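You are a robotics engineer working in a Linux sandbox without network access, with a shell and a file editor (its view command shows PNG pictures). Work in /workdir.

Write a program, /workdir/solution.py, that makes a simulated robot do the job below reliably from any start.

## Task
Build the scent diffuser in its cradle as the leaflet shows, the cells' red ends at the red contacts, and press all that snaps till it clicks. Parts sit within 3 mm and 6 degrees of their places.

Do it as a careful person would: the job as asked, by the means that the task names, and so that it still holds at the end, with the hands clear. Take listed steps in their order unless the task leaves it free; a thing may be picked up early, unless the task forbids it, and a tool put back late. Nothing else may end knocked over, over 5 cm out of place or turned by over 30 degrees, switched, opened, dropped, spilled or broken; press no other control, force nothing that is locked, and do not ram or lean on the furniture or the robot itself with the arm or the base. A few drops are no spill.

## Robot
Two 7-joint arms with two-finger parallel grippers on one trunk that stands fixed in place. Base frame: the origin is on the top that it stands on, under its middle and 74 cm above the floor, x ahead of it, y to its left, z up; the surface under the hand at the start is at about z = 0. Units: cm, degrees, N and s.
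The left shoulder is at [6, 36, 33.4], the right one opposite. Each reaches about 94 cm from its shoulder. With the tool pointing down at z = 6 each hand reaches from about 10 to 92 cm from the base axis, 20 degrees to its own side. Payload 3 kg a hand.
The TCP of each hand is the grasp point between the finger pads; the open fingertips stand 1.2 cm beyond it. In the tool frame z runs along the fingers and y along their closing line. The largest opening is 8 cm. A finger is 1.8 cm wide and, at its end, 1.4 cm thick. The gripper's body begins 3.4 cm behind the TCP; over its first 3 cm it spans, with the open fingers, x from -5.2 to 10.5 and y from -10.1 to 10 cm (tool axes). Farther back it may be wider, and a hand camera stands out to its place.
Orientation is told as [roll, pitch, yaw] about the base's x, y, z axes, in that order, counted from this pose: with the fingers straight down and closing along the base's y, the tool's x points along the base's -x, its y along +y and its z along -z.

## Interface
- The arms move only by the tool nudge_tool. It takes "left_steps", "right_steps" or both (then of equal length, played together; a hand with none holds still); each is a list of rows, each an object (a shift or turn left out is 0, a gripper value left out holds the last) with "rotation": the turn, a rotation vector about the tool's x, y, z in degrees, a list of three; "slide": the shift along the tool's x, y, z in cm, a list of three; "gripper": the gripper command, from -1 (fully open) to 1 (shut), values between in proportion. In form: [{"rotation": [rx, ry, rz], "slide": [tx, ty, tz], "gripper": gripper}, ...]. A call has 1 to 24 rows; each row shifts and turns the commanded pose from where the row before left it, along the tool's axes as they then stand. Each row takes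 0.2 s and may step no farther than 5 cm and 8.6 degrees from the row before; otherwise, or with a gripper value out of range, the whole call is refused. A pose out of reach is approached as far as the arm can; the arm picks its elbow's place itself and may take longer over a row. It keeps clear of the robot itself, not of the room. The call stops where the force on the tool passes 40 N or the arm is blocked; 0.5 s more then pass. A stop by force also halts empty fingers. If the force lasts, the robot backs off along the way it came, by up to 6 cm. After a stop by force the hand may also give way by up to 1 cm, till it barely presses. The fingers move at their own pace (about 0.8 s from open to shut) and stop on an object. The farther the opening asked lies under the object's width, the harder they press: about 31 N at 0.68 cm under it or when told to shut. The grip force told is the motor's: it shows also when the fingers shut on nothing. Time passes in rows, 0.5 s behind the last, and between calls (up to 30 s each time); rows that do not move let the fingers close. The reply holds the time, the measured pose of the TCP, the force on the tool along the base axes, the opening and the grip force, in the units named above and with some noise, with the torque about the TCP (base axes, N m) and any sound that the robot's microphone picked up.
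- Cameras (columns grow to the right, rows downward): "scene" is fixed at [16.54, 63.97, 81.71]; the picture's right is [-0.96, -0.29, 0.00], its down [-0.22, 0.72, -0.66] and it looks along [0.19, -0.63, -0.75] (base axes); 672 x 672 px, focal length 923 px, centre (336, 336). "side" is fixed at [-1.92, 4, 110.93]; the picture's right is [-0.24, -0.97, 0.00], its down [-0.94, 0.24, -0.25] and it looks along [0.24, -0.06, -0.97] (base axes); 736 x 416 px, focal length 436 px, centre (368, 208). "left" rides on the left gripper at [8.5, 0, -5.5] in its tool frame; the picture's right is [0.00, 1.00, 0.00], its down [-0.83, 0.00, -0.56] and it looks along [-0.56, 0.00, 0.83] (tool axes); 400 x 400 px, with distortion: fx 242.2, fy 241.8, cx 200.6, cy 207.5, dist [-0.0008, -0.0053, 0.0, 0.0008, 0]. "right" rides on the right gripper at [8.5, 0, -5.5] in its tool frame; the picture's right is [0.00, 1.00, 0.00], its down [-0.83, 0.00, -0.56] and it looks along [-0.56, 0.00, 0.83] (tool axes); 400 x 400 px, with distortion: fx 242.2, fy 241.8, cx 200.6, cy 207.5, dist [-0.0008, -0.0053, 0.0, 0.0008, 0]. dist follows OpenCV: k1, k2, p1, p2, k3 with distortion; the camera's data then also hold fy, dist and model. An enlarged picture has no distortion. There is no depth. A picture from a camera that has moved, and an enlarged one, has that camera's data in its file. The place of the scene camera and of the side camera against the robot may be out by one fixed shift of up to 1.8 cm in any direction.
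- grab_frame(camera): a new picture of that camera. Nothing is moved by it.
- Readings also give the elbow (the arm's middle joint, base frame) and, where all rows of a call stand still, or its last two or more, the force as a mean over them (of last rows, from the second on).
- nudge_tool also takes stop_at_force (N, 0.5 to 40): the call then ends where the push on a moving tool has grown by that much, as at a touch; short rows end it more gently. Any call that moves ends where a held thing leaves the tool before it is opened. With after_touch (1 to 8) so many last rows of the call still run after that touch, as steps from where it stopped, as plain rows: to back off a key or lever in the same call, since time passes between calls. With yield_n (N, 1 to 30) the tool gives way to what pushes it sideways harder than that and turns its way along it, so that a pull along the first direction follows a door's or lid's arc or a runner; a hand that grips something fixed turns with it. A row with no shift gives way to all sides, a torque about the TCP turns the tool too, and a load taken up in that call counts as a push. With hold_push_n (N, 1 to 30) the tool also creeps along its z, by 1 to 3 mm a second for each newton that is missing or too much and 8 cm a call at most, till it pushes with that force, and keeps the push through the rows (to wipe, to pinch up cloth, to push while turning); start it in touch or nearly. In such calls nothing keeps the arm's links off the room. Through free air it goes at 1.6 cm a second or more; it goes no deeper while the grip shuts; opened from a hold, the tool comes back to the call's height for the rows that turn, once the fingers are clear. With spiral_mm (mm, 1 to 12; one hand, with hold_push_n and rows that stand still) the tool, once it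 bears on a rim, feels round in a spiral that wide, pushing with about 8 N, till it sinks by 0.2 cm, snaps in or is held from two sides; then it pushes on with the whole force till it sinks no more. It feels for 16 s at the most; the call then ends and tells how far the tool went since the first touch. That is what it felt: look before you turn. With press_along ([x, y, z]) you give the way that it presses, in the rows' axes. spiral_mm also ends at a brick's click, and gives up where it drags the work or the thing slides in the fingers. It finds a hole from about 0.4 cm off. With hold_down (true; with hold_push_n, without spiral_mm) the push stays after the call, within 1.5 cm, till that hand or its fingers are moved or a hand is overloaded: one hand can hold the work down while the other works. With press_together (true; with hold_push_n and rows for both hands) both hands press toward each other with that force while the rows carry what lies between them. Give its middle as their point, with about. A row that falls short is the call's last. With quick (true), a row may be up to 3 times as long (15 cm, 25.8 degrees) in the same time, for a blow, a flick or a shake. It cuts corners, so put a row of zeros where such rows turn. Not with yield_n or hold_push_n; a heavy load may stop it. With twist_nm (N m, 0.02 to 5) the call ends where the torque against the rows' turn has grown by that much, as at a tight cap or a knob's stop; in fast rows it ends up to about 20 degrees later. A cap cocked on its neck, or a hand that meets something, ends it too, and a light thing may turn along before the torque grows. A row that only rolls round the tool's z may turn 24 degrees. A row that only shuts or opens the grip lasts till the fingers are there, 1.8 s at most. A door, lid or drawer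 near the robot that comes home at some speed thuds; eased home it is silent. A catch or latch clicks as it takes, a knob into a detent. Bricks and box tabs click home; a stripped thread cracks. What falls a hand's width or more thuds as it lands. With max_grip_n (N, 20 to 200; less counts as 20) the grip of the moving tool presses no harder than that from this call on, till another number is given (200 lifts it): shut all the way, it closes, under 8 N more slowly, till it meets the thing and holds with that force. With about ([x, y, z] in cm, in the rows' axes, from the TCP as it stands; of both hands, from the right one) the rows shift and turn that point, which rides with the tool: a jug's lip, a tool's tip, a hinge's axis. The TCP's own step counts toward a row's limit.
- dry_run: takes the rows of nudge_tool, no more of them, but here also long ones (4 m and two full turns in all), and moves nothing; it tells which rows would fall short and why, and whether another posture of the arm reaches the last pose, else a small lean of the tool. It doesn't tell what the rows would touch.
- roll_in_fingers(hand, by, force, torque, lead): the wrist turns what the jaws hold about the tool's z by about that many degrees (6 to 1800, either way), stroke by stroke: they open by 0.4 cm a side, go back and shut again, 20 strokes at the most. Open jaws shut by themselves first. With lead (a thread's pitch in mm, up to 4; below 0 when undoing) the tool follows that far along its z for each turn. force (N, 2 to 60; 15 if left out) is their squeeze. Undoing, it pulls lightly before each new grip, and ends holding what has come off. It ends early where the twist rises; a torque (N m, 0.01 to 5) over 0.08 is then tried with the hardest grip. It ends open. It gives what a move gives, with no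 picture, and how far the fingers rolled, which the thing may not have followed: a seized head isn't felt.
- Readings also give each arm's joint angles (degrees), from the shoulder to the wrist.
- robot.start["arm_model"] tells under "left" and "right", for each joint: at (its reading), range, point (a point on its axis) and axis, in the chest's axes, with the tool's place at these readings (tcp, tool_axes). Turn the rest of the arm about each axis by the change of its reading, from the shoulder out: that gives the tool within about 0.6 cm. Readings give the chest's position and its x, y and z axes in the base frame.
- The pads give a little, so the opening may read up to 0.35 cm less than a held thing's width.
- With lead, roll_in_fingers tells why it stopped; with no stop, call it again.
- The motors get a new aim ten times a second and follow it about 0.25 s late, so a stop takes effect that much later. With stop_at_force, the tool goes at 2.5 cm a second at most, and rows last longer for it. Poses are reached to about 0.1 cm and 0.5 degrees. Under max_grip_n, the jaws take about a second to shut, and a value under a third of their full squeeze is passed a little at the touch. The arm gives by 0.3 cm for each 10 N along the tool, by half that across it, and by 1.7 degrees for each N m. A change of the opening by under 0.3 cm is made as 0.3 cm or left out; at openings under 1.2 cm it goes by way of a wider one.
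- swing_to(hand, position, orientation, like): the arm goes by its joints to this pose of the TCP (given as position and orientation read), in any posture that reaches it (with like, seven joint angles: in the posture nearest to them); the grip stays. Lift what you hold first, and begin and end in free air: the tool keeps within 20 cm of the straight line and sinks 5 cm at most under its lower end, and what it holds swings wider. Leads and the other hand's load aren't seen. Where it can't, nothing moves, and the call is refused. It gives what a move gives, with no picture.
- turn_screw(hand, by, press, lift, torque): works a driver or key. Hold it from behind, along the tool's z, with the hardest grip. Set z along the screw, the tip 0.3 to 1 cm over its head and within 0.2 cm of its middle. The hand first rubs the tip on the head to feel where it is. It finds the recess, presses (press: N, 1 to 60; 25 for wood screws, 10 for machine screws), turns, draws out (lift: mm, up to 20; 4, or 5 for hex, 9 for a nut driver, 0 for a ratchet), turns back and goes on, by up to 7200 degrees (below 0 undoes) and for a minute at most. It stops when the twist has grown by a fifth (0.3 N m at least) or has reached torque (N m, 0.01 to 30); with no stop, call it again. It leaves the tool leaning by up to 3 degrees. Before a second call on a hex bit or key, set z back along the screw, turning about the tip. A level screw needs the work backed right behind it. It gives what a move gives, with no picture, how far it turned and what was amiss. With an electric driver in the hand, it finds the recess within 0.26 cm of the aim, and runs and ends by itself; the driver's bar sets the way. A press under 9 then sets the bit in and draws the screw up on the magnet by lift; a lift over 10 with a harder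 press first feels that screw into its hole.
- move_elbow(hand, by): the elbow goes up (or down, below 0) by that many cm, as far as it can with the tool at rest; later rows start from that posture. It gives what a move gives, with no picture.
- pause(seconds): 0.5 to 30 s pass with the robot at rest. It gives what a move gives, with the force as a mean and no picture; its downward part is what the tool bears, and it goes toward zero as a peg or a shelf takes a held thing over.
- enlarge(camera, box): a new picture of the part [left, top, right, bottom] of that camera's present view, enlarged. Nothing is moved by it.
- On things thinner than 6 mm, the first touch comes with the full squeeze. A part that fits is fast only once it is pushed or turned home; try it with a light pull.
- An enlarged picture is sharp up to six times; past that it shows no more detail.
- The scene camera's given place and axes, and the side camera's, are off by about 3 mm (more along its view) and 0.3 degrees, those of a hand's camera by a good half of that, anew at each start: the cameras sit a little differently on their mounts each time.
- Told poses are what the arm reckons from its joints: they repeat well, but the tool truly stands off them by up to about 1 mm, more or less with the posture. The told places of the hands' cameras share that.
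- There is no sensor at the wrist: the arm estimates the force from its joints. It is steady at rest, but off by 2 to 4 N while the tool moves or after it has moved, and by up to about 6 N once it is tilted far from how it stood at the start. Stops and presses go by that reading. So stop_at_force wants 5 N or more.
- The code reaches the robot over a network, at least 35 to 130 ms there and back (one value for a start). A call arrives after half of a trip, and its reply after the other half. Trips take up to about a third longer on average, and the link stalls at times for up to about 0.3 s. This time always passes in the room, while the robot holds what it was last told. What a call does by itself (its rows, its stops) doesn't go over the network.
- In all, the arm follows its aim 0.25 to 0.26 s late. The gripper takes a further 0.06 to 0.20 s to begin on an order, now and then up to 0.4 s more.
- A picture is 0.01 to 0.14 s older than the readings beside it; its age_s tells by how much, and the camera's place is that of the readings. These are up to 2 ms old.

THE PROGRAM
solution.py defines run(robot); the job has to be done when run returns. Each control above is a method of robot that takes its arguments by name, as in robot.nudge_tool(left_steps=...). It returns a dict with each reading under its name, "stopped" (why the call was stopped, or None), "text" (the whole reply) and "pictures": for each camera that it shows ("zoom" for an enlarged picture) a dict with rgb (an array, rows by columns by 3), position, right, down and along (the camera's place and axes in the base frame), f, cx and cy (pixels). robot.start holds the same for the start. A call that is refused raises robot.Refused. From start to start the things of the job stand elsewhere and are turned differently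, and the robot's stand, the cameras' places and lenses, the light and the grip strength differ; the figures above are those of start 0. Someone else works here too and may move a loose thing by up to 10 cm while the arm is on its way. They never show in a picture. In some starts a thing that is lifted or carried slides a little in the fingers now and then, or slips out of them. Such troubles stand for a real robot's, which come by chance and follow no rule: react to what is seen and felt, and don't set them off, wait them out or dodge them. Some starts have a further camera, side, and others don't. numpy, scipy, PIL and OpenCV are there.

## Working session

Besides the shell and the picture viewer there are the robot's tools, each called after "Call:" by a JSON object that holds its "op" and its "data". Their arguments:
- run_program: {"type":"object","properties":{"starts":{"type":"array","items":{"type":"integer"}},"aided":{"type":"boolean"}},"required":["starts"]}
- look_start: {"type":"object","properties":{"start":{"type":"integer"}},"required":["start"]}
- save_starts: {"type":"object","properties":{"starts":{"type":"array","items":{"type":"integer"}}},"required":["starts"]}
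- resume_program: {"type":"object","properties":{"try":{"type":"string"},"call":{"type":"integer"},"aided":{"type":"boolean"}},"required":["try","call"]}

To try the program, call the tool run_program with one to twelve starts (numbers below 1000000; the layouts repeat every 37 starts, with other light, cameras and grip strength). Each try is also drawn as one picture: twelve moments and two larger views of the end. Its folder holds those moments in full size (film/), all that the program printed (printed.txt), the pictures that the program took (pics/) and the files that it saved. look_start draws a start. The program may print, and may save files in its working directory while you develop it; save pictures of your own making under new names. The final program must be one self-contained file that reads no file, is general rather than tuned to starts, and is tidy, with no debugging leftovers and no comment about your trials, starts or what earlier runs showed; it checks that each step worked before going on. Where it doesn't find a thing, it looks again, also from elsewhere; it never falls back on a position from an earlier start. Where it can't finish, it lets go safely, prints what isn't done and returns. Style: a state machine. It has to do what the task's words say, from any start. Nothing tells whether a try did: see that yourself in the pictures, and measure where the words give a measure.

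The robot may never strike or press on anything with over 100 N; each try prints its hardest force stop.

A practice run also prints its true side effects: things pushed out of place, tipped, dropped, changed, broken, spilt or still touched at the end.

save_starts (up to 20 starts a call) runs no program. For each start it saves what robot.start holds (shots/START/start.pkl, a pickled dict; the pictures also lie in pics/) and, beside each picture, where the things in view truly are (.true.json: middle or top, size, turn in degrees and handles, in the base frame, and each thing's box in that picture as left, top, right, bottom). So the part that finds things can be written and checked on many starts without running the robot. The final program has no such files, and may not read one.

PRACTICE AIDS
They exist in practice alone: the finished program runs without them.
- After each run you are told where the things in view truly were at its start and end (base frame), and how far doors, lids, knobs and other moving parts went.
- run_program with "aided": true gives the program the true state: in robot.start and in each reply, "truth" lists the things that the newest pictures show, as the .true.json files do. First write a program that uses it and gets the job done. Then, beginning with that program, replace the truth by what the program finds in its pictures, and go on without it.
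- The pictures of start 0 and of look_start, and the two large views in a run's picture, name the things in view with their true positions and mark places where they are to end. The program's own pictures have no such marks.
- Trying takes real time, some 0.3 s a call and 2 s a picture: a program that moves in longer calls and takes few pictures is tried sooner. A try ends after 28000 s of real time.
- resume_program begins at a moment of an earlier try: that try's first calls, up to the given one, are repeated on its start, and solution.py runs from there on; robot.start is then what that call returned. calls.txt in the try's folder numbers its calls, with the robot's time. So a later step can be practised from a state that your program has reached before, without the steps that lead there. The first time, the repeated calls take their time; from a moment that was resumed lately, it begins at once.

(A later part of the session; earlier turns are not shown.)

Call:
{"op": "run_program", "data": {"starts": [39,42,43,44,49,57,65,56], "aided": true}}

```text
start 39: the program ran to its end; ended at 1526 s after 1692 calls; force stops 0; side effects: none; picture: runs/030_start39/film.png
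truly, at the start (base frame, cm): diffuser chassis middle [32.4, 31.6, 1.6], turned -98.0 degrees; small fan middle [42.1, 5.5, 0.5], turned 0.0 degrees; circuit board middle [41.1, 34.3, 1.4], turned 114.0 degrees; filter pad middle [29.6, -11.4, 0.5], turned 29.0 degrees; scented tube bundle middle [31.4, -25.4, 3.4], turned 108.0 degrees; fan retainer middle [34.9, 0.3, 0.5], turned 117.0 degrees; fan retainer middle [32.3, 10.1, 0.5], turned -18.0 degrees; battery cell middle [42.2, -2.7, 0.7], turned 62.0 degrees; battery cell middle [46.8, 12.6, 0.7], turned -122.0 degrees; diffuser cover middle [14.0, 4.1, 1.7], turned -84.0 degrees; battery hatch middle [3.6, 15.4, 0.8], turned 5.0 degrees; speed knob middle [11.2, -15.2, 0.8], turned 25.0 degrees; green key cap middle [31.1, 3.2, 0.6], turned 3.0 degrees; red key cap middle [19.7, -16.4, 0.6], turned 5.0 degrees; turret cup middle [20.5, -34.4, 1.7], turned -90.0 degrees; clear sleeve middle [42.6, -13.3, 2.8], turned 109.0 degrees
truly, at the end (base frame, cm): diffuser chassis middle [24.5, 4.0, 2.2], turned -90.0 degrees; small fan middle [24.5, -1.4, 2.6], turned 90.0 degrees; circuit board middle [24.5, 4.1, 4.0], turned -90.0 degrees; filter pad middle [24.5, -1.4, 4.9], turned 11.0 degrees; scented tube bundle middle [24.6, -1.6, 8.9], turned 126.0 degrees; fan retainer middle [26.1, -3.1, 3.6], turned 102.0 degrees; fan retainer middle [22.9, 0.1, 3.6], turned -64.0 degrees; battery cell middle [25.6, 9.6, 2.9], turned -88.0 degrees; battery cell middle [23.5, 9.6, 2.9], turned -90.0 degrees; diffuser cover middle [24.5, 4.0, 3.2], turned -90.0 degrees; battery hatch middle [24.6, 9.6, 4.8], turned -90.0 degrees; speed knob middle [25.3, 4.1, 5.3], turned -50.0 degrees; green key cap middle [23.2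, 5.2, 5.1], turned 108.0 degrees; red key cap middle [23.2, 3.0, 5.1], turned -25.0 degrees; turret cup middle [24.5, -1.5, 6.1], turned 54.0 degrees; clear sleeve middle [24.5, -1.5, 9.7], turned -159.0 degrees
The diffuser is built.

start 42: the program ran to its end; ended at 1862 s after 1941 calls; force stops 0; side effects: none; picture: runs/030_start42/film.png
truly, at the start (base frame, cm): diffuser chassis middle [29.9, -11.2, 1.6], turned -90.0 degrees; small fan middle [39.1, 4.3, 0.5], turned 174.0 degrees; circuit board middle [39.9, -10.7, 1.4], turned -95.0 degrees; filter pad middle [28.7, -55.0, 0.5], turned 47.0 degrees; scented tube bundle middle [39.7, -69.8, 3.4], turned 110.0 degrees; fan retainer middle [57.3, -7.9, 0.5], turned -89.0 degrees; fan retainer middle [37.2, -25.4, 0.5], turned 41.0 degrees; battery cell middle [44.0, -18.3, 0.7], turned 65.0 degrees; battery cell middle [43.9, -36.2, 0.7], turned -100.0 degrees; diffuser cover middle [22.9, -68.6, 1.7], turned -166.0 degrees; battery hatch middle [12.4, -19.8, 0.8], turned 135.0 degrees; speed knob middle [36.6, -16.8, 0.8], turned -24.0 degrees; green key cap middle [37.0, -43.2, 0.6], turned 32.0 degrees; red key cap middle [44.6, -41.4, 0.6], turned -82.0 degrees; turret cup middle [15.8, -53.8, 1.7], turned 76.0 degrees; clear sleeve middle [42.7, -58.0, 2.8], turned -90.0 degrees
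truly, at the end (base frame, cm): diffuser chassis middle [29.6, -36.0, 2.2], turned -90.0 degrees; small fan middle [29.6, -41.5, 2.6], turned 90.0 degrees; circuit board middle [29.6, -36.0, 4.0], turned -89.0 degrees; filter pad middle [29.5, -41.6, 4.9], turned 86.0 degrees; scented tube bundle middle [29.7, -41.6, 8.9], turned 126.0 degrees; fan retainer middle [31.2, -43.1, 3.6], turned 138.0 degrees; battery cell middle [28.5, -30.4, 2.9], turned -90.0 degrees; battery cell middle [30.7, -30.4, 2.9], turned -90.0 degrees; diffuser cover middle [29.6, -36.0, 3.2], turned -90.0 degrees; battery hatch middle [29.6, -30.4, 4.8], turned 90.0 degrees; speed knob middle [30.4, -36.0, 5.3], turned 126.0 degrees; green key cap middle [28.3, -34.9, 5.1], turned -12.0 degrees; red key cap middle [28.3, -37.1, 5.1], turned -110.0 degrees; turret cup middle [29.6, -41.5, 6.1], turned 126.0 degrees; clear sleeve middle [38.4, -66.7, 3.4], turned -135.0 degrees; vent cap middle [46.5, -53.6, 1.0], turned 166.0 degrees
Not done: clear sleeve, vent cap

start 43: the program ran to its end; ended at 1246 s after 1312 calls; force stops 0; side effects: none; picture: runs/030_start43/film.png
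truly, at the start (base frame, cm): diffuser chassis middle [18.3, 14.0, 1.6], turned -35.0 degrees; small fan middle [18.0, -17.1, 0.5], turned 142.0 degrees; circuit board middle [15.6, -0.6, 1.4], turned 58.0 degrees; filter pad middle [36.4, -8.2, 0.5], turned -69.0 degrees; scented tube bundle middle [50.2, -38.7, 3.4], turned 106.0 degrees; fan retainer middle [36.9, -29.6, 0.5], turned 128.0 degrees; fan retainer middle [24.3, -10.9, 0.5], turned 139.0 degrees; battery cell middle [45.7, 8.2, 0.7], turned 79.0 degrees; battery cell middle [50.9, 10.0, 0.7], turned 72.0 degrees; diffuser cover middle [24.6, -47.4, 1.7], turned -38.0 degrees; battery hatch middle [45.2, -13.7, 0.8], turned 71.0 degrees; speed knob middle [41.1, -1.9, 0.8], turned -43.0 degrees; green key cap middle [16.2, -8.0, 0.6], turned -54.0 degrees; red key cap middle [50.3, -6.1, 0.6], turned -61.0 degrees; turret cup middle [35.4, -61.7, 1.7], turned -95.0 degrees; clear sleeve middle [44.7, -27.6, 2.8], turned -61.0 degrees
truly, at the end (base frame, cm): diffuser chassis middle [29.6, -16.0, 2.2], turned -90.0 degrees; small fan middle [29.5, -21.5, 2.6], turned 90.0 degrees; filter pad middle [29.5, -21.4, 4.9], turned 67.0 degrees; scented tube bundle middle [29.6, -21.5, 8.9], turned 126.0 degrees; battery cell middle [28.5, -10.4, 2.9], turned -90.0 degrees; battery cell middle [30.7, -10.4, 2.9], turned -90.0 degrees; diffuser cover middle [29.6, -16.0, 3.2], turned -90.0 degrees; battery hatch middle [29.5, -10.4, 4.8], turned 90.0 degrees; speed knob middle [30.3, -16.0, 5.3], turned -88.0 degrees; green key cap middle [28.2, -14.9, 5.1], turned 97.0 degrees; red key cap middle [28.2, -17.1, 5.1], turned -165.0 degrees; turret cup middle [29.6, -21.5, 6.1], turned -18.0 degrees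; clear sleeve middle [29.6, -21.5, 9.7], turned -26.0 degrees; vent cap middle [29.6, -21.5, 13.5], turned 54.0 degrees
The diffuser is built.

start 44: the program ran to its end; ended at 1417 s after 1489 calls; force stops 0; side effects: none; picture: runs/030_start44/film.png
truly, at the start (base frame, cm): diffuser chassis middle [14.6, 16.6, 1.6], turned 57.0 degrees; small fan middle [17.8, -1.7, 0.5], turned 157.0 degrees; circuit board middle [31.2, 27.9, 1.4], turned -94.0 degrees; filter pad middle [36.9, 0.1, 0.5], turned -164.0 degrees; scented tube bundle middle [30.2, -34.5, 3.4], turned 81.0 degrees; fan retainer middle [46.7, 24.6, 0.5], turned -121.0 degrees; fan retainer middle [47.7, 29.1, 0.5], turned -144.0 degrees; battery cell middle [41.1, 7.2, 0.7], turned 42.0 degrees; battery cell middle [43.7, -0.1, 0.7], turned -81.0 degrees; diffuser cover middle [28.5, -49.0, 1.7], turned -26.0 degrees; battery hatch middle [36.0, 18.4, 0.8], turned -55.0 degrees; speed knob middle [41.4, 36.4, 0.8], turned 9.0 degrees; green key cap middle [29.6, 17.1, 0.6], turned 61.0 degrees; red key cap middle [24.0, 3.6, 0.6], turned -53.0 degrees; turret cup middle [46.2, -40.1, 1.7], turned -114.0 degrees; clear sleeve middle [37.2, -16.9, 2.8], turned -20.0 degrees
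truly, at the end (base frame, cm): diffuser chassis middle [29.5, -6.0, 2.2], turned -90.0 degrees; small fan middle [29.5, -11.5, 2.6], turned 90.0 degrees; circuit board middle [29.5, -5.9, 4.0], turned -90.0 degrees; filter pad middle [29.5, -11.5, 4.9], turned -125.0 degrees; scented tube bundle middle [29.5, -11.5, 8.9], turned 54.0 degrees; fan retainer middle [27.9, -9.9, 3.6], turned 150.0 degrees; fan retainer middle [31.1, -13.1, 3.6], turned 126.0 degrees; battery cell middle [28.4, -0.4, 2.9], turned -90.0 degrees; battery cell middle [30.6, -0.4, 2.9], turned -90.0 degrees; diffuser cover middle [29.5, -6.0, 3.2], turned -89.0 degrees; battery hatch middle [29.5, -0.4, 4.8], turned -89.0 degrees; speed knob middle [30.3, -5.9, 5.3], turned 130.0 degrees; green key cap middle [28.2, -4.8, 5.1], turned 153.0 degrees; clear sleeve middle [29.6, -11.5, 9.7], turned -81.0 degrees; vent cap middle [29.6, -11.5, 13.5], turned -18.0 degrees; wedge cap middle [33.4, 63.2, 1.0], turned -70.0 degrees
The diffuser is built.

start 49: the program ran to its end; ended at 1684 s after 1708 calls; force stops 0; side effects: none; picture: runs/030_start49/film.png
truly, at the start (base frame, cm): diffuser chassis middle [17.7, 23.1, 1.6], turned -139.0 degrees; small fan middle [36.1, 41.0, 0.5], turned -7.0 degrees; circuit board middle [44.0, 53.9, 1.4], turned 54.0 degrees; filter pad middle [14.5, 5.9, 0.5], turned -23.0 degrees; scented tube bundle middle [33.3, -20.1, 3.4], turned 125.0 degrees; fan retainer middle [35.2, 26.3, 0.5], turned -8.0 degrees; fan retainer middle [43.2, 43.4, 0.5], turned -179.0 degrees; battery cell middle [43.3, 20.4, 0.7], turned 23.0 degrees; battery cell middle [51.4, 15.0, 0.7], turned 146.0 degrees; diffuser cover middle [19.0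, -17.5, 1.7], turned 143.0 degrees; battery hatch middle [31.8, 50.7, 0.8], turned 24.0 degrees; speed knob middle [38.2, 12.8, 0.8], turned 63.0 degrees; green key cap middle [37.9, 18.2, 0.6], turned -8.0 degrees; red key cap middle [44.1, 15.7, 0.6], turned 45.0 degrees; turret cup middle [61.5, -19.5, 1.7], turned -42.0 degrees; clear sleeve middle [43.9, -7.8, 2.8], turned 161.0 degrees
truly, at the end (base frame, cm): diffuser chassis middle [29.5, 14.1, 2.2], turned -90.0 degrees; small fan middle [29.5, 8.5, 2.6], turned -90.0 degrees; circuit board middle [29.5, 14.1, 4.0], turned -91.0 degrees; scented tube bundle middle [29.6, 8.6, 8.9], turned 126.0 degrees; fan retainer middle [27.9, 10.2, 3.6], turned 67.0 degrees; fan retainer middle [31.1, 7.0, 3.6], turned 92.0 degrees; battery cell middle [30.6, 19.7, 2.9], turned -90.0 degrees; battery cell middle [28.4, 19.7, 2.9], turned -91.0 degrees; diffuser cover middle [29.5, 14.1, 3.2], turned -90.0 degrees; battery hatch middle [29.5, 19.7, 4.8], turned -90.0 degrees; speed knob middle [30.3, 14.1, 5.3], turned 78.0 degrees; green key cap middle [28.3, 15.2, 5.1], turned -85.0 degrees; red key cap middle [28.2, 13.0, 5.1], turned 76.0 degrees; turret cup middle [29.6, 8.6, 6.1], turned -18.0 degrees; clear sleeve middle [29.6, 8.6, 9.7], turned -70.0 degrees; vent cap middle [29.6, 8.6, 13.5], turned 126.0 degrees
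The diffuser is built.

start 57: the program ran to its end; ended at 1507 s after 1623 calls; force stops 0; side effects: none; picture: runs/030_start57/film.png
truly, at the start (base frame, cm): diffuser chassis middle [25.8, -19.2, 1.6], turned 172.0 degrees; small fan middle [19.4, -35.8, 0.5], turned 75.0 degrees; circuit board middle [29.9, -5.6, 1.4], turned 74.0 degrees; filter pad middle [28.8, -72.5, 0.5], turned 53.0 degrees; scented tube bundle middle [39.9, -68.6, 3.4], turned 111.0 degrees; fan retainer middle [44.6, -11.7, 0.5], turned -161.0 degrees; fan retainer middle [17.1, -11.1, 0.5], turned -17.0 degrees; battery cell middle [43.8, -21.4, 0.9], turned 20.0 degrees; battery cell middle [49.0, -22.1, 1.0], turned -100.0 degrees; diffuser cover middle [18.2, -60.7, 1.7], turned 93.0 degrees; battery hatch middle [53.0, -7.6, 0.8], turned 44.0 degrees; speed knob middle [48.4, -14.0, 0.8], turned 55.0 degrees; green key cap middle [46.5, -8.4, 0.6], turned -39.0 degrees; red key cap middle [39.4, -26.2, 0.6], turned -76.0 degrees; turret cup middle [37.9, -57.6, 1.7], turned 128.0 degrees; clear sleeve middle [50.2, -76.2, 2.8], turned -169.0 degrees
truly, at the end (base frame, cm): diffuser chassis middle [29.6, -36.0, 2.2], turned -90.0 degrees; small fan middle [29.6, -41.5, 2.6], turned -90.0 degrees; circuit board middle [29.6, -36.1, 4.0], turned -89.0 degrees; scented tube bundle middle [29.7, -41.6, 8.9], turned 126.0 degrees; fan retainer middle [31.2, -43.1, 3.6], turned 79.0 degrees; fan retainer middle [28.0, -39.9, 3.6], turned -92.0 degrees; battery cell middle [30.7, -30.4, 2.9], turned -90.0 degrees; battery cell middle [28.5, -30.4, 2.9], turned -90.0 degrees; diffuser cover middle [29.6, -36.0, 3.2], turned -90.0 degrees; battery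 hatch middle [29.5, -30.4, 4.8], turned 90.0 degrees; speed knob middle [30.4, -36.1, 5.3], turned 129.0 degrees; green key cap middle [28.2, -35.0, 5.1], turned 172.0 degrees; red key cap middle [28.3, -37.2, 5.1], turned -106.0 degrees; turret cup middle [29.6, -41.5, 6.1], turned 54.0 degrees; clear sleeve middle [29.6, -41.5, 9.7], turned 126.0 degrees; vent cap middle [29.6, -41.5, 13.5], turned -18.0 degrees
The diffuser is built.

start 65: the program crashed; ended at 931 s after 921 calls; force stops 0; side effects: none; picture: runs/030_start65/film.png
truly, at the start (base frame, cm): diffuser chassis middle [33.1, 49.2, 1.6], turned 37.0 degrees; small fan middle [16.8, 2.4, 0.5], turned 179.0 degrees; circuit board middle [39.6, 33.6, 1.4], turned -103.0 degrees; filter pad middle [13.2, -25.2, 0.5], turned -117.0 degrees; scented tube bundle middle [27.5, -25.1, 3.4], turned 118.0 degrees; fan retainer middle [60.2, 35.0, 0.5], turned 139.0 degrees; fan retainer middle [38.8, 17.5, 0.5], turned 81.0 degrees; battery cell middle [40.2, 11.9, 0.7], turned -169.0 degrees; battery cell middle [35.6, 26.9, 0.7], turned 147.0 degrees; diffuser cover middle [17.2, -10.0, 1.7], turned 147.0 degrees; battery hatch middle [19.4, 32.8, 0.8], turned -39.0 degrees; speed knob middle [36.8, -7.7, 0.8], turned 176.0 degrees; green key cap middle [34.4, 18.7, 0.6], turned 168.0 degrees; red key cap middle [33.2, 13.9, 0.6], turned 121.0 degrees; turret cup middle [32.7, -1.7, 1.7], turned -94.0 degrees; clear sleeve middle [49.5, -26.6, 2.8], turned -155.0 degrees
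truly, at the end (base frame, cm): diffuser chassis middle [24.5, 9.1, 2.2], turned -90.0 degrees; small fan middle [24.5, 3.6, 2.6], turned -90.0 degrees; circuit board middle [24.5, 9.1, 4.0], turned -90.0 degrees; fan retainer middle [22.9, 5.2, 3.6], turned 42.0 degrees; battery cell middle [25.6, 14.7, 2.9], turned -90.0 degrees; battery cell middle [23.4, 14.7, 2.9], turned -90.0 degrees; diffuser cover middle [24.5, 9.1, 3.2], turned -90.0 degrees; battery hatch middle [24.5, 14.7, 4.8], turned -90.0 degrees; speed knob middle [25.3, 9.1, 5.3], turned -94.0 degrees; green key cap middle [23.2, 10.2, 5.1], turned 93.0 degrees; red key cap middle [23.2, 8.0, 5.1], turned 16.0 degrees; turret cup middle [32.7, -1.7, 1.7], turned -94.0 degrees; clear sleeve middle [49.5, -26.6, 2.8], turned -155.0 degrees; vent cap middle [36.5, -13.9, 1.0], turned -112.0 degrees; parts tray middle [32.0, 71.5, 1.2], turned -90.0 degrees
Traceback (most recent call last):
  File "solution.py", line 2052, in run
    state=state()
  File "solution.py", line 1901, in recover
    self.let_go(max(hand.opening, self.pickup.grip.width) + FINGER_PLAY)
                                  ^^^^^^^^^^^^^^^^
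AttributeError: 'NoneType' object has no attribute 'grip'

start 56: the program ran to its end; ended at 1177 s after 1385 calls; force stops 0; side effects: none; picture: runs/030_start56/film.png
truly, at the start (base frame, cm): diffuser chassis middle [26.1, 19.6, 1.6], turned -167.0 degrees; small fan middle [50.4, -22.1, 0.5], turned 97.0 degrees; circuit board middle [45.7, 29.2, 1.4], turned -153.0 degrees; filter pad middle [39.1, -17.4, 0.5], turned -115.0 degrees; scented tube bundle middle [40.7, -42.6, 3.4], turned 95.0 degrees; fan retainer middle [24.4, 11.3, 0.5], turned -98.0 degrees; fan retainer middle [54.3, 28.2, 0.5], turned 50.0 degrees; battery cell middle [39.2, 7.9, 0.7], turned 133.0 degrees; battery cell middle [40.0, -5.8, 0.7], turned -138.0 degrees; diffuser cover middle [23.1, -26.5, 1.7], turned -48.0 degrees; battery hatch middle [41.8, 18.0, 0.8], turned -123.0 degrees; speed knob middle [48.7, 18.5, 0.8], turned 13.0 degrees; green key cap middle [47.1, -12.8, 0.6], turned -86.0 degrees; red key cap middle [44.2, 2.9, 0.6], turned 88.0 degrees; turret cup middle [41.9, -29.2, 1.7], turned -157.0 degrees; clear sleeve middle [52.0, -34.6, 2.8], turned -71.0 degrees
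truly, at the end (base frame, cm): diffuser chassis middle [29.5, -5.9, 2.2], turned -90.0 degrees; small fan middle [29.6, -11.5, 2.6], turned -89.0 degrees; circuit board middle [29.5, -6.0, 4.0], turned -90.0 degrees; filter pad middle [29.5, -11.5, 4.9], turned -79.0 degrees; scented tube bundle middle [29.6, -11.5, 8.9], turned 125.0 degrees; fan retainer middle [31.2, -13.0, 3.6], turned -55.0 degrees; battery cell middle [28.4, -0.3, 2.9], turned -90.0 degrees; battery cell middle [30.6, -0.3, 2.9], turned -90.0 degrees; diffuser cover middle [29.5, -5.9, 3.2], turned -90.0 degrees; battery hatch middle [29.6, -0.3, 4.8], turned -90.0 degrees; speed knob middle [30.3, -6.0, 5.3], turned -77.0 degrees; green key cap middle [28.2, -4.9, 5.1], turned -10.0 degrees; red key cap middle [28.2, -7.1, 5.1], turned 43.0 degrees; turret cup middle [29.5, -11.4, 6.1], turned -162.0 degrees; clear sleeve middle [29.5, -11.4, 9.7], turned -20.0 degrees; vent cap middle [29.5, -11.4, 13.5], turned -162.0 degrees
The diffuser is built.
```

```bash
cd /workdir; python dev/dig.py 030 | cut -c1-185; grep -H TRIAL runs/030*/log.txt | cut -c5-100
```

```text
##### /workdir/runs/030_start39
6cell ~ slid #535 t471.8 (held 16.1s) insert [0.02 0.03 0.83] -> [0.03 0.08 1.4 ] [23.4 9.6 3.5] y-90.0 t1 w2.09 tcp[23.47 9.65 4.9 ]
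6cell ~ moved #545 press cell [23.4 9.6 3.5] y-90.0 t1 -> [23.5 9.7 2.9] y-90.0 t4
11knob !! grasp: something is under the fingers call 831 t 732 [11.27,-15.16,1.76] w2.56
12pad ~ slid #956 t855.4 (held 3.2s) set_down [-0.22 -0.04 3.15] -> [-0.15 -0.11 7.23] [ 29.8 -11.5 0.5] y27.0 t0 w3.38 tcp[ 29.71 -11.31 7.73]
12pad ~ slid #957 t858.3 (held 6.1s) set_down [-0.15 -0.11 7.23] -> [-15.69 -2.82 8.65] [ 29.8 -11.5 0.5] y27.0 t0 w3.38 tcp[40.4 1.37 7.65]
12pad ~ slid #958 t859.1 (held 6.9s) set_down [-15.69 -2.82 8.65] -> [-15.97 -2.75 6.59] [ 29.8 -11.5 0.5] y27.0 t0 w3.38 tcp[40.38 1.48 5.57]
12pad ~ slid #963 t863.7 (held 11.5s) set_down [-15.97 -2.75 6.59] -> [-16.1 -2.84 3.89] [ 29.8 -11.5 0.5] y27.0 t0 w3.38 tcp[40.42 1.3 2.88]
15slee ~ slid #1429 t1293.8 (held 16.6s) set_down [ 1.41 -0.03 1.67] -> [ 1.57 -0.35 1.69] [ 36.7 -16. 2.8] y-170.0 t90 w7.52 tcp[ 37.44 -18.19 2.52]
15slee TRUE clear sleeve [5.57 0.08 9.1 ] y-69 t0 clicked
16cap END todo 0 call 1692 t 1526 real 1715
16cap cpu 151.455533679 MB 265
##### /workdir/runs/030_start42
6cell ~ slid #509 t509.3 (held 18.4s) insert [0.05 0.05 0.86] -> [0.11 0.04 1.37] [ 28.5 -30.4 3.5] y-90.0 t1 w2.07 tcp[ 28.47 -30.51 4.87]
6cell ~ moved #517 press cell [ 28.5 -30.4 3.5] y-90.0 t1 -> [ 28.5 -30.4 2.9] y-90.0 t2
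7cove !! carry: no way to the place call 610 t 613 [31.38,-3.65,4.33] w5.81 | meet the other arm; short by 1.1 cm and 0.0 degrees; another
12pad !! set_down: the hand was stopped on its way call 947 t 929 [28.76,-55.01,3.99] w3.26
12pad ~ slid #956 t933.7 (held 7.5s) set_down [-1.26 -0.1 3.04] -> [-2.92 -0.12 7.01] [ 28.7 -55.1 0.5] y56.0 t0 w3.26 tcp[ 28.74 -55. 8.09]
12pad ~ slid #957 t936.9 (held 10.7s) set_down [-2.92 -0.12 7.01] -> [ 7.02 21.48 8.99] [ 28.7 -55.1 0.5] y56.0 t0 w3.26 tcp[ 21.34 -77.04 7.97]
12pad ~ slid #958 t938.5 (held 12.3s) set_down [ 7.02 21.48 8.99] -> [ 7.45 21.71 6.17] [ 28.7 -55.1 0.5] y56.0 t0 w3.26 tcp[ 21.15 -77.11 5.34]
12pad ~ slid #963 t943.4 (held 17.2s) set_down [ 7.45 21.71 6.17] -> [ 7.82 21.74 3.79] [ 28.7 -55.1 0.5] y56.0 t0 w3.26 tcp[ 21.16 -77.15 2.8 ]
15slee !! grasp: something is under the fingers call 1215 t 1150 [40.62,-57.66,2.71] w6.19
15slee !! grasp: something is under the fingers call 1285 t 1224 [40.54,-57.78,4.01] w6.19
15slee !! carry: the hand was stopped on its way call 1409 t 1346 [44.31,-58.29,9.92] w0.51
15slee !! approach: the clear sleeve is not where it was call 1466 t 1401 [37.03,62.12,9.73] w7.99 | 127_sleeve_approach_at s0. s0.08 n532
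15slee !! approach: the clear sleeve is not where it was call 1524 t 1456 [35.99,61.58,9.64] w7.99 | 128_sleeve_approach_at s0. s0.09 n527
   ...
15slee END todo 2 call 1941 t 1862 real 1766
15slee cpu 169.302657552 MB 266
##### /workdir/runs/030_start43
6cell ~ slid #446 t429.7 (held 21.8s) insert [-0.58 -0.03 1.05] -> [-0.92 -0.08 1.48] [ 28.4 -10.4 3.5] y-90.0 t1 w2.08 tcp[ 28.46 -10.3 5.24]
6cell ~ moved #456 press cell [ 28.4 -10.4 3.5] y-90.0 t1 -> [ 28.5 -10.4 2.9] y-90.0 t3
15slee ~ slid #1031 t966.0 (held 12.3s) set_down [0.05 0.07 0.01] -> [ 0.02 -0.24 0.04] [ 45.7 -22.1 2.8] y-10.0 t90 w7.58 tcp[ 45.47 -22.04 2.84]
15slee TRUE clear sleeve [ 5.57 -0.01 9.1 ] y64 t0 clicked
16cap END todo 0 call 1312 t 1246 real 1518
16cap cpu 116.705039275 MB 269
##### /workdir/runs/030_start44
6cell ~ slid #458 t437.5 (held 20.7s) insert [ 0.1 -0.06 0.86] -> [-0.07 -0.13 1.32] [28.4 -0.4 3.5] y-90.0 t2 w2.07 tcp[28.27 -0.49 4.82]
6cell ~ moved #468 press cell [28.4 -0.4 3.5] y-90.0 t2 -> [28.5 -0.3 2.9] y-90.0 t1
7cove !! grasp: something is under the fingers call 491 t 473 [28.45,-48.94,6.25] w6.5 | 051_cover_approach_at s0.7 s0.74 n665
7cove !! approach: no way to the place call 548 t 533 [21.99,-70.41,43.95] w8.0 | dry 12 row 12 (row 12: joint 1, 7 at its end (1 is at the sh
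15slee TRUE clear sleeve [5.41 0.15 9.1 ] y10 t0 clicked
16cap END todo 0 call 1489 t 1417 real 1548
16cap cpu 143.388595972 MB 265
##### /workdir/runs/030_start49
0chas !! set_down: no way to the place call 78 t 97 [21.5,26.44,3.76] w5.72 | meet the robot's body; short by 11.1 cm and 0.0 degrees; ano
6cell ~ slid #509 t514.0 (held 21.8s) insert [0.21 0. 0.99] -> [ 0.46 -0.09 1.48] [28.4 19.6 3.5] y-90.0 t4 w2.08 tcp[28.31 19.65 5.05]
6cell ~ moved #519 press cell [28.4 19.6 3.5] y-90.0 t4 -> [28.4 19.7 2.9] y-91.0 t0
7cove ~ slid #555 t573.8 (held 4.2s) carry [-0.44 0.03 0.78] -> [-5.11 0.42 9.39] [ 18.9 -17.9 1.7] y142.0 t0 w1.98 tcp[ 18.95 -17.41 12.39]
7cove !! carry: the hand was stopped on its way call 555 t 574 [18.95,-17.41,12.39] w1.98
15slee ~ slid #1219 t1210.7 (held 9.9s) set_down [ 1.63 -0.02 1.43] -> [-0.24 -0.26 3.29] [ 45.4 -16.7 2.8] y-103.0 t90 w4.99 tcp[ 47.54 -17.19 5.28]
15slee !! set_down: the hand was stopped on its way call 1219 t 1211 [47.54,-17.19,5.28] w4.99
15slee ~ slid #1631 t1613.5 (held 37.2s) insert [-0.01 -0.05 2.53] -> [ 0.1 -0.06 2.28] [29.6 8.6 9.7] y-70.0 t0 w5.56 tcp[29.56 8.7 11.98]
15slee TRUE clear sleeve [5.5 0.08 9.1 ] y20 t0 clicked
16cap END todo 0 call 1708 t 1684 real 1744
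16cap cpu 156.755306473 MB 268
##### /workdir/runs/030_start56
6cell ~ slid #445 t377.0 (held 17.2s) insert [ 0.03 -0.06 0.83] -> [0.06 0.03 1.37] [28.5 -0.4 3.5] y-90.0 t7 w2.09 tcp[28.46 -0.47 4.87]
6cell ~ moved #454 press cell [28.5 -0.4 3.5] y-90.0 t7 -> [28.5 -0.4 2.9] y-90.0 t2
12pad ~ slid #775 t641.2 (held 16.7s) insert [-0.05 0. 1.16] -> [-0.13 -0.22 1.26] [ 29.3 -11.5 4.9] y-80.0 t0 w4.7 tcp[ 29.35 -11.24 6.16]
15slee ~ slid #954 t784.1 (held 12.7s) set_down [ 0.11 -0.03 -0.11] -> [ 0.08 0.26 -0.07] [ 45.2 -26. 2.8] y170.0 t90 w7.48 tcp[ 45.47 -25.97 2.73]
15slee ~ slid #1117 t941.6 (held 14.1s) set_down [1.58 0. 1.53] -> [1.62 0.26 1.47] [ 45.3 -25.9 2.8] y-170.0 t90 w7.53 tcp[ 45.19 -23.7 2.66]
15slee TRUE clear sleeve [5.59 0.06 9.1 ] y70 t0 clicked
16cap END todo 0 call 1385 t 1177 real 1415
16cap cpu 121.745930664 MB 269
##### /workdir/runs/030_start57
1fan !! grasp: the hand didn't get over the part call 129 t 144 [19.4,-35.82,4.86] w4.71 | 009_fan_approach_at s0.77 s0.77 n295
1fan !! approach: no way to the place call 186 t 203 [22.16,-70.42,43.99] w8.01 | meet the robot's body; short by 3.1 cm and 0.0 degrees
1fan !! approach: no way to the place call 193 t 206 [22.16,-70.42,43.99] w8.01 | meet the robot's body; short by 3.0 cm and 0.0 degrees
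   ...
6cell !! grasp: something is under the fingers call 537 t 512 [49.07,-22.15,2.43] w5.7
6cell ~ slid #681 t658.9 (held 16.7s) insert [0.06 0.01 0.89] -> [-0.02 -0.03 1.39] [ 28.4 -30.4 3.5] y-90.0 t66 w2.18 tcp[ 28.43 -30.38 4.89]
6cell ~ moved #687 press cell [ 28.4 -30.4 3.5] y-90.0 t66 -> [ 28.4 -30.4 2.9] y-90.0 t67
12pad ~ slid #1082 t1034.2 (held 18.6s) insert [-0.51 0.01 1.35] -> [-0.66 0.04 1.54] [ 29.5 -41.5 4.9] y53.0 t0 w4.73 tcp[ 29.38 -41.5 6.57]
15slee TRUE clear sleeve [ 5.39 -0.1 9.1 ] y-144 t0 clicked
16cap END todo 0 call 1623 t 1507 real 1612
16cap cpu 164.654345067 MB 275
##### /workdir/runs/030_start65
3reta ~ moved #234 grasp fan retainer [60.2 35. 0.5] y139.0 t0 -> [58.3 35.3 0.6] y139.0 t4
6cell ~ slid #449 t451.9 (held 20.0s) insert [-0.05 -0.02 0.89] -> [-0.02 0.07 1.41] [23.3 14.7 3.5] y-90.0 t0 w2.08 tcp[23.38 14.68 4.91]
6cell ~ moved #458 press cell [23.3 14.7 3.5] y-90.0 t0 -> [23.3 14.7 2.9] y-90.0 t2
12pad !! approach: no way to the place call 795 t 782 [22.09,70.4,44.03] w7.99 | meet the other arm; short by 5.4 cm and 0.0 degrees
12pad !! approach: no way to the place call 806 t 791 [22.09,-70.41,44.] w7.95 | meet the robot's body; short by 1.6 cm and 0.0 degrees
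   ...
12pad !! plan: no way to take the part call 920 t 929 [22.11,-70.41,43.98] w7.95
/030_start39/log.txt:    TRIAL [-0.02] [16.13 16.26  2.8 ] y-170 t180
/030_start39/log.txt:    TRIAL [-0.02, 0.1] [20.05 12.68  2.8 ] y-129 t0
/030_start43/log.txt:    TRIAL [0.14] [-0.95 15.84  2.8 ] y13 t0
/030_start44/log.txt:    TRIAL [-0.01] [ 1.89 12.71  2.8 ] y171 t180
/030_start44/log.txt:    TRIAL [-0.01, 0.1] [-1.38 16.14  2.8 ] y3 t0
/030_start49/log.txt:    TRIAL [-0.02] [27.17 16.02  2.8 ] y10 t180
/030_start49/log.txt:    TRIAL [-0.01] [37.87 22.91  2.8 ] y-3 t180
/030_start49/log.txt:    TRIAL [-0.01, 0.1] [41.17 26.61  2.8 ] y-20 t0
/030_start56/log.txt:    TRIAL [-0.02] [ 5.93 16.14  2.8 ] y5 t180
/030_start56/log.txt:    TRIAL [-0.02, 0.12] [13.13 16.28  2.8 ] y21 t0
/030_start57/log.txt:    TRIAL [-0.0] [40.4  19.36  2.8 ] y-89 t180
/030_start57/log.txt:    TRIAL [-0.0, 0.11] [40.4  15.86  2.8 ] y-99 t0
```

```bash
cd /workdir && f(){ echo "--- $1 $2"; grep -n "call $2 " runs/030_start$1/log.txt | head -1 | cut -d: -f1 | xargs -I{} awk -v n={} -v a=$3 -v b=$4 'NR>=n-a&&NR<=n+b' runs/030_start$1/log.txt | cut -c1-210; }; f 39 831 4 0; f 44 491 4 0; f 57 537 4 0; f 42 1215 4 0; f 42 1285 3 0; f 42 1409 14 4; f 42 947 6 5; grep -n -B7 -A1 "slid #956" runs/030_start39/log.txt | cut -c1-200
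```

```text
--- 39 831
== step 11 speed knob call 818 t 719 real 926
  plan knob left cost 0.5 at [ 11.33 -15.17   1.7 ] yaw -105 lean 16 final True call 818
    087_knob_approach_at s0.58 n183 p1 d[-0.07 -0.05  0.01  0.06 -0.05 -0.  ]
     # 831  row 1 (left hand): the arm was blocked (arm near the robot's body)  F[-0.8  0.9 -0.5] w2.56
  !! grasp: something is under the fingers call 831 t 732 (array([ 11.27, -15.16,   1.76]), 2.56, [67.9, 32.2, 11.5, 139.1, -13.5, -4.8, -14.5])
--- 44 491
    TRUE cell [-5.62 -0.95  2.3 ] y-0 t1 clicked
== step 7 cover call 472 t 455 real 584
  plan cover right cost 1.6 at [ 28.53 -48.84   2.51] yaw -206 lean 8 final True call 472
    051_cover_approach_at s0.74 n665 p4 d[-0.05 -0.1  -0.06 -0.12 -0.2  -0.08]
  !! grasp: something is under the fingers call 491 t 473 (array([ 28.45, -48.94,   6.25]), 6.5, [47.3, -6.1, -86.4, 173.7, -27.6, 16.4, -165.4])
--- 57 537
== step 6 cell call 524 t 499 real 605
  plan cell left cost 2.5 at [ 49.05 -22.04   1.57] yaw -187 lean 3 final False call 524
    048_cell_approach_at s0.75 n152 p4 d[-0.02 -0.12  0.18 -1.73  0.38 -3.38]
     # 537  row 8 (left hand): touch  F[ 0.   0.5 -1.5] w5.7
  !! grasp: something is under the fingers call 537 t 512 (array([ 49.07, -22.15,   2.43]), 5.7, [33.9, 59.9, 26.3, 77.6, -31.0, 50.5, -121.9])
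--- 42 1215
== step 15 clear sleeve call 1199 t 1128 real 1275
  plan sleeve right cost 3.1 at [ 40.69 -57.84   2.76] yaw -186 lean 54 final False call 1199
    120_sleeve_approach_at s0.52 n497 p4 d[-0.15  0.15 -0.07  0.01  0.13 -0.49]
     # 1215  row 16 (right hand): the arm was blocked (forearm on something outside) {'the right forearm leant on something, up to 18 N': ''} F[-0.2  1.1 -0.3] w6.19
  !! grasp: something is under the fingers call 1215 t 1150 (array([ 40.62, -57.66,   2.71]), 6.19, [-141.9, 89.6, 51.1, 145.0, -163.9, 20.3, -131.8])
--- 42 1285
    121_sleeve_approach_at s0.50 n500 p4 d[-0.17  0.04 -0.09  0.02  0.17 -0.46]
     # 1284   {'the right forearm leant on something, up to 25 N': ''} F[ 0.  -0.1  0.7] w6.19
     # 1285  row 1 (right hand): the arm was blocked (forearm on something outside) {'the right forearm leant on something, up to 43 N': '', 'hardest press of base, trunk or arm so far': '43 N'} F[-0.1  1.8  0.
  !! grasp: something is under the fingers call 1285 t 1224 (array([ 40.54, -57.78,   4.01]), 6.19, [38.3, -87.3, -127.2, 146.0, -162.3, 19.5, -130.8])
--- 42 1409
     # 1392   {'hardest press of base, trunk or arm so far': '43 N'} F[-0.4 -0.1  1.5] w6.26
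     # 1393   {'hardest press of base, trunk or arm so far': '43 N'} F[ 1.4  0.4 -1.1] w6.26
     # 1394   {'hardest press of base, trunk or arm so far': '43 N'} F[ 0.  -0.8  2.6] w6.26
     # 1395   {'hardest press of base, trunk or arm so far': '43 N'} F[-0.2  0.2  1.1] w6.26
     # 1396   {'hardest press of base, trunk or arm so far': '43 N'} F[ 0.9 -0.7  1.2] w6.26
     # 1397   {'hardest press of base, trunk or arm so far': '43 N'} F[ 0.5 -1.9  1.3] w6.26
     # 1398   {'hardest press of base, trunk or arm so far': '43 N'} F[ 1.5 -0.9 -0.9] w6.26
     # 1399   {'hardest press of base, trunk or arm so far': '43 N'} F[1.5 1.4 0.2] w5.47
     # 1400   {'hardest press of base, trunk or arm so far': '43 N'} 
     # 1401   {'hardest press of base, trunk or arm so far': '43 N'} F[1.7 0.3 0.1] w5.47
    126_cap_carry_held s0.77 n396 p4 d[-0.09  0.05  0.05 -0.15  0.02  0.09]
     # 1406   {'hardest press of base, trunk or arm so far': '43 N'} 
     # 1408   {'hardest press of base, trunk or arm so far': '43 N'} F[ 0.2  0.2 -0.5] w5.47
     # 1409  row 5 (right hand): the held thing left the tool {'hardest press of base, trunk or arm so far': '43 N'} F[0.7 0.3 0.9] w0.51
  !! carry: the hand was stopped on its way call 1409 t 1346 (array([ 44.31, -58.29,   9.92]), 0.51, [107.0, -13.1, -140.8, 147.6, -20.9, 23.4, -19.0])
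     # 1410   {'hardest press of base, trunk or arm so far': '43 N'} 
     # 1411   {'hardest press of base, trunk or arm so far': '43 N'} F[0.3 0.2 1.1] w6.22
     # 1412   {'hardest press of base, trunk or arm so far': '43 N'} F[-0.1  0.   0.9] w6.22
     # 1413   {'hardest press of base, trunk or arm so far': '43 N'} F[ 0.  -0.1  0.9] w7.99
--- 42 947
== step 12 filter pad call 912 t 892 real 1028
  plan pad right cost 0.5 at [ 28.91 -54.99   1.95] yaw -45 lean 22 final True call 912
    095_pad_approach_at s0.66 n247 p4 d[-0.15 -0.02 -0.07  0.1  -0.   -0.  ]
    096_pad_carry_held s0.40 n249 p4 d[ 0.85 -0.   -0.25 -0.31  9.87 -0.04] #3 of [0.12 0.22 0.17 0.4 ]
  carry cost 8.5 stage [ 21. -77.   0.] [-39.4, 11.8, -0.8, 158.2, 4.1, 32.4, 1.1]
     # 947  row 1 (right hand): the held thing left the tool  F[-0.5 -0.4  1.2] w3.26
  !! set_down: the hand was stopped on its way call 947 t 929 (array([ 28.76, -55.01,   3.99]), 3.26, [-39.4, 11.4, -0.8, 158.2, 4.1, 32.7, 1.1])
    097_pad_carry_held s0.44 n248 p4 d[ 0.12 -0.04 -0.03  0.06  1.54 -0.  ] #0 of [0.44 0.44 0.44 0.12]
  carry cost 8.5 stage [ 21. -77.   0.] [-39.4, 11.4, -0.8, 158.2, 4.1, 32.7, 1.1]
     ~ slid #956 t933.7 (held 7.5s) set_down [-1.26 -0.1   3.04] -> [-2.92 -0.12  7.01] [ 28.7 -55.1   0.5] y56.0 t0 w3.26 tcp[ 28.74 -55.     8.09]
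     ~ slid #957 t936.9 (held 10.7s) set_down [-2.92 -0.12  7.01] -> [ 7.02 21.48  8.99] [ 28.7 -55.1   0.5] y56.0 t0 w3.26 tcp[ 21.34 -77.04   7.97]
     ~ slid #958 t938.5 (held 12.3s) set_down [ 7.02 21.48  8.99] -> [ 7.45 21.71  6.17] [ 28.7 -55.1   0.5] y56.0 t0 w3.26 tcp[ 21.15 -77.11   5.34]
192-    TRUE speed knob [-0.02  0.85  4.7 ] y40 t0 clicked
193-== step 12 filter pad call 930 t 832 real 1032
194-  plan pad left cost 0.1 at [ 29.66 -11.37   1.7 ] yaw -30 lean 0 final True call 930
195-    095_pad_approach_at s0.66 n251 p4 d[-0.01 -0.04 -0.04 -0.21 -0.07  0.  ]
196-     # 947  row 1 (left hand): the held thing left the tool  F[ 1.  -0.3 -1.6] w2.81
197-    096_pad_carry_held s0.37 n249 p4 d[ 0.4  -0.   -0.24  0.83  5.55 -0.  ] #3 of [0.08 0.11 0.18 0.37]
198-  carry cost 5.9 stage [40.5  1.5  0. ] [54.8, 29.1, 7.4, 129.8, -10.1, 21.3, 40.6]
199:     ~ slid #956 t855.4 (held 3.2s) set_down [-0.22 -0.04  3.15] -> [-0.15 -0.11  7.23] [ 29.8 -11.5   0.5] y27.0 t0 w3.38 tcp[ 29.71 -11.31   7.73]
200-     ~ slid #957 t858.3 (held 6.1s) set_down [-0.15 -0.11  7.23] -> [-15.69  -2.82   8.65] [ 29.8 -11.5   0.5] y27.0 t0 w3.38 tcp[40.4   1.37  7.65]
```

```bash
cd /workdir && awk '/step 12/{f=1} f' runs/030_start65/log.txt | cut -c1-170 | grep -v "^  !!" | sed -e 's/(row [0-9]*: the arm would//' -e 's/; another.*//' | head -50; grep found runs/030_start42/log.txt | cut -c1-330; awk '/step 1 /{f=1} /step 2/{f=0} f' runs/030_start57/log.txt | grep -E "plan|dry" | sed -e 's/(row [0-9]*: the arm would//' -e 's/; another.*//' | cut -c1-120 | uniq | head -30
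```

```text
== step 12 filter pad call 782 t 765 real 1002
  plan pad left cost 2.6 at [ 14.21 -24.85   1.98] yaw -255 lean 46 final False call 782
     dry 12 row 11, 12  meet the robot's body; short by 2.2 cm and 5.0 degrees
     dry 13 row 12, 13  meet the robot's body; short by 1.6 cm and 0.0 degrees
     dry 13 row 11, 12, 13  meet the other arm; short by 4.0 cm and 8.0 degrees
     dry 14 row 12, 13, 14 (row 12: joint 1, 2 at its end (1 is at the shoulder); short by 8.7 cm and 0.0 degrees
     dry 14 row 12, 13, 14  meet the other arm; short by 3.4 cm and 0.0 degrees
     dry 14 row 12, 13, 14  meet the other arm; short by 5.4 cm and 0.0 degrees
  plan pad right cost 3.8 at [ 14.21 -24.85   1.98] yaw -255 lean 46 final False call 795
     dry 10 row 9, 10  meet the robot's body; short by 1.7 cm and 6.0 degrees
     dry 11 row 10, 11  meet the robot's body; short by 1.8 cm and 0.0 degrees
     dry 11 row 10, 11  meet the robot's body; short by 1.9 cm and 0.0 degrees
     dry 12 row 11, 12  meet the robot's body; short by 1.6 cm and 0.0 degrees
     dry 12 row 11, 12  meet the robot's body; short by 1.6 cm and 0.0 degrees
     dry 12 row 11, 12  meet the robot's body; short by 1.6 cm and 0.0 degrees
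  plan pad right cost 4.8 at [ 14.24 -25.11   1.98] yaw 90 lean 46 final False call 806
     dry 11 row 9, 10, 11  meet the robot's body; short by 1.5 cm and 5.0 degrees
     dry 12 row 10, 11, 12 (row 10: joint 4 at its end (1 is at the shoulder); short by 0.9 cm and 0.0 degrees
     dry 12 row 10, 11, 12 (row 10: joint 4 at its end (1 is at the shoulder); short by 0.9 cm and 0.0 degrees
     dry 12 row 10, 11, 12  meet the robot's body; short by 0.8 cm and 0.0 degrees
     dry 12 row 10, 11, 12  meet the robot's body; short by 0.7 cm and 0.0 degrees
     dry 12 row 10, 11, 12  meet the robot's body; short by 1.0 cm and 0.0 degrees
  plan pad right cost 7.6 at [ 13.24 -25.11   1.98] yaw 61 lean 46 final False call 813
     dry 12 row 12  meet the robot's body; short by 3.1 cm and 0.0 degrees
     dry 12 row 12  meet the robot's body; short by 3.1 cm and 0.0 degrees
     dry 12 row 12  meet the robot's body; short by 3.1 cm and 0.0 degrees
     dry 12 row 12  meet the robot's body; short by 3.1 cm and 0.0 degrees
     dry 12 row 12  meet the robot's body; short by 3.1 cm and 0.0 degrees
     dry 13 row 13  meet the robot's body; short by 3.1 cm and 0.0 degrees
  plan pad right cost 10.7 at [ 12.73 -24.26   1.98] yaw 31 lean 46 final False call 820
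     dry 12 row 12  meet the robot's body; short by 3.0 cm and 0.0 degrees
     dry 13 row 13  meet the robot's body; short by 3.0 cm and 0.0 degrees
     dry 13 row 13  meet the robot's body; short by 3.0 cm and 0.0 degrees
     dry 12 row 12  meet the robot's body; short by 3.0 cm and 0.0 degrees
     dry 14 row 14  meet the robot's body; short by 3.0 cm and 0.0 degrees
     dry 13 row 13  meet the robot's body; short by 3.0 cm and 0.0 degrees
  plan pad left cost 10.9 at [ 12.73 -24.26   1.98] yaw 31 lean 46 final False call 827
     dry 14 row 12, 13, 14  meet the robot's body; short by 0.6 cm and 0.0 degrees
     dry 14 row 12, 13, 14  meet the robot's body; short by 0.5 cm and 0.0 degrees
     dry 14 row 12, 13, 14  meet the robot's body; short by 0.5 cm and 0.0 degrees
     dry 14 row 12, 13, 14  meet the robot's body; short by 0.3 cm and 0.0 degrees
     dry 14 row 12, 13, 14  meet the other arm; short by 0.6 cm and 0.0 degrees
     dry 14 row 12, 13, 14  meet the other arm; short by 0.9 cm and 0.0 degrees
  plan pad left cost 13.3 at [ 14.23 -24.97   2.3 ] yaw -262 lean 38 final False call 837
     dry 12 row 11, 12  meet the robot's body; short by 2.2 cm and 5.0 degrees
     dry 14 row 12, 13, 14  meet the other arm; short by 2.7 cm and 0.0 degrees
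     dry 14 row 12, 13, 14  meet the other arm; short by 5.1 cm and 0.0 degrees
     dry 14 row 12, 13, 14  meet the other arm; short by 5.5 cm and 0.0 degrees
     dry 13 row 11, 12, 13  meet the other arm; short by 5.2 cm and 11.0 degrees
     dry 14 row 12, 13, 14  meet the other arm; short by 6.1 cm and 0.0 degrees
  found 19/19 in 37s hatch(13,-20)0.55 retainer(57,-8)0.53 retainer(37,-25)0.50 knob(37,-17)0.45 cap(45,-41)0.45 cap(37,-43)0.44 cap(49,-47)0.43 sleeve(39,-58)0.41 cradle(30,-36)0.39 fan(39,4)0.37 cell(44,-36)0.36 cell(44,-18)0.35 chassis(30,-11)0.32 rack(49,-21)0.31 bundle(40,-70)0.31 pad(29,-55)0.30 cover(23,-69)0.30 cup(16,-5
  found 5/5 in 5s cap(49,-47)0.43 sleeve(39,-58)0.42 bundle(40,-70)0.33 pad(29,-55)0.33 cup(16,-54)0.27
  found 2/2 in 3s cap(49,-47)0.44 sleeve(39,-58)0.42
  found 2/2 in 3s cap(49,-47)0.43 sleeve(39,-58)0.41
  found 2/2 in 3s cap(47,-54)0.45 sleeve(38,59)0.12
  found 2/2 in 3s cap(47,-54)0.46 sleeve(35,58)0.12
  found 2/2 in 3s cap(47,-54)0.46 sleeve(35,58)0.12
  found 2/2 in 3s cap(47,-54)0.45 sleeve(35,58)0.12
  found 2/2 in 3s cap(47,-54)0.46 sleeve(35,58)0.13
  found 2/2 in 3s cap(47,-54)0.46 sleeve(38,58)0.13
  found 2/2 in 3s cap(47,-54)0.45 sleeve(35,59)0.13
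  found 2/2 in 3s cap(47,-54)0.46 sleeve(35,58)0.12
  found 2/2 in 3s cap(47,-54)0.46 sleeve(35,58)0.12
  plan fan right cost 10.1 at [ 19.37 -35.79   1.98] yaw -16 lean 46 final False call 109
  plan fan right cost 9.6 at [ 19.36 -35.77   1.98] yaw -15 lean 46 final False call 179
     dry 8 row 8  meet the robot's body; short by 3.1 cm and 0.0 degrees
     dry 10 row 10  meet the robot's body; short by 3.1 cm and 0.0 degrees
     dry 8 row 8  meet the robot's body; short by 3.1 cm and 0.0 degrees
     dry 9 row 9  meet the robot's body; short by 3.1 cm and 0.0 degrees
     dry 10 row 10  meet the robot's body; short by 3.1 cm and 0.0 degrees
  plan fan right cost 10.8 at [ 19.36 -35.77   1.98] yaw 1 lean 46 final False call 186
     dry 8 row 8  meet the robot's body; short by 3.0 cm and 0.0 degrees
     dry 10 row 10  meet the robot's body; short by 3.0 cm and 0.0 degrees
     dry 8 row 8  meet the robot's body; short by 2.8 cm and 0.0 degrees
     dry 9 row 9  meet the robot's body; short by 3.0 cm and 0.0 degrees
     dry 10 row 10  meet the robot's body; short by 3.0 cm and 0.0 degrees
  plan fan right cost 10.8 at [ 19.36 -35.77   1.98] yaw 51 lean 46 final False call 193
     dry 7 row 6, 7  meet the robot's body; short by 1.0 cm and 3.0 degrees
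     dry 9 row 8, 9 (row 8: joint 4 at its end (1 is at the shoulder); short by 2.1 cm and 0.0 degrees
     dry 8 row 7, 8  meet the robot's body; short by 0.6 cm and 0.0 degrees
     dry 9 row 8, 9  meet the robot's body; short by 0.7 cm and 0.0 degrees
     dry 10 row 9, 10  meet the robot's body; short by 0.7 cm and 0.0 degrees
  plan fan left cost 12.8 at [ 19.36 -35.77   1.98] yaw 51 lean 46 final False call 200
  plan fan left cost 12.9 at [ 19.36 -35.77   1.98] yaw 1 lean 46 final False call 204
  plan fan right cost 0.3 at [42.    4.    1.65] yaw 80 lean 22 final True call 245
```

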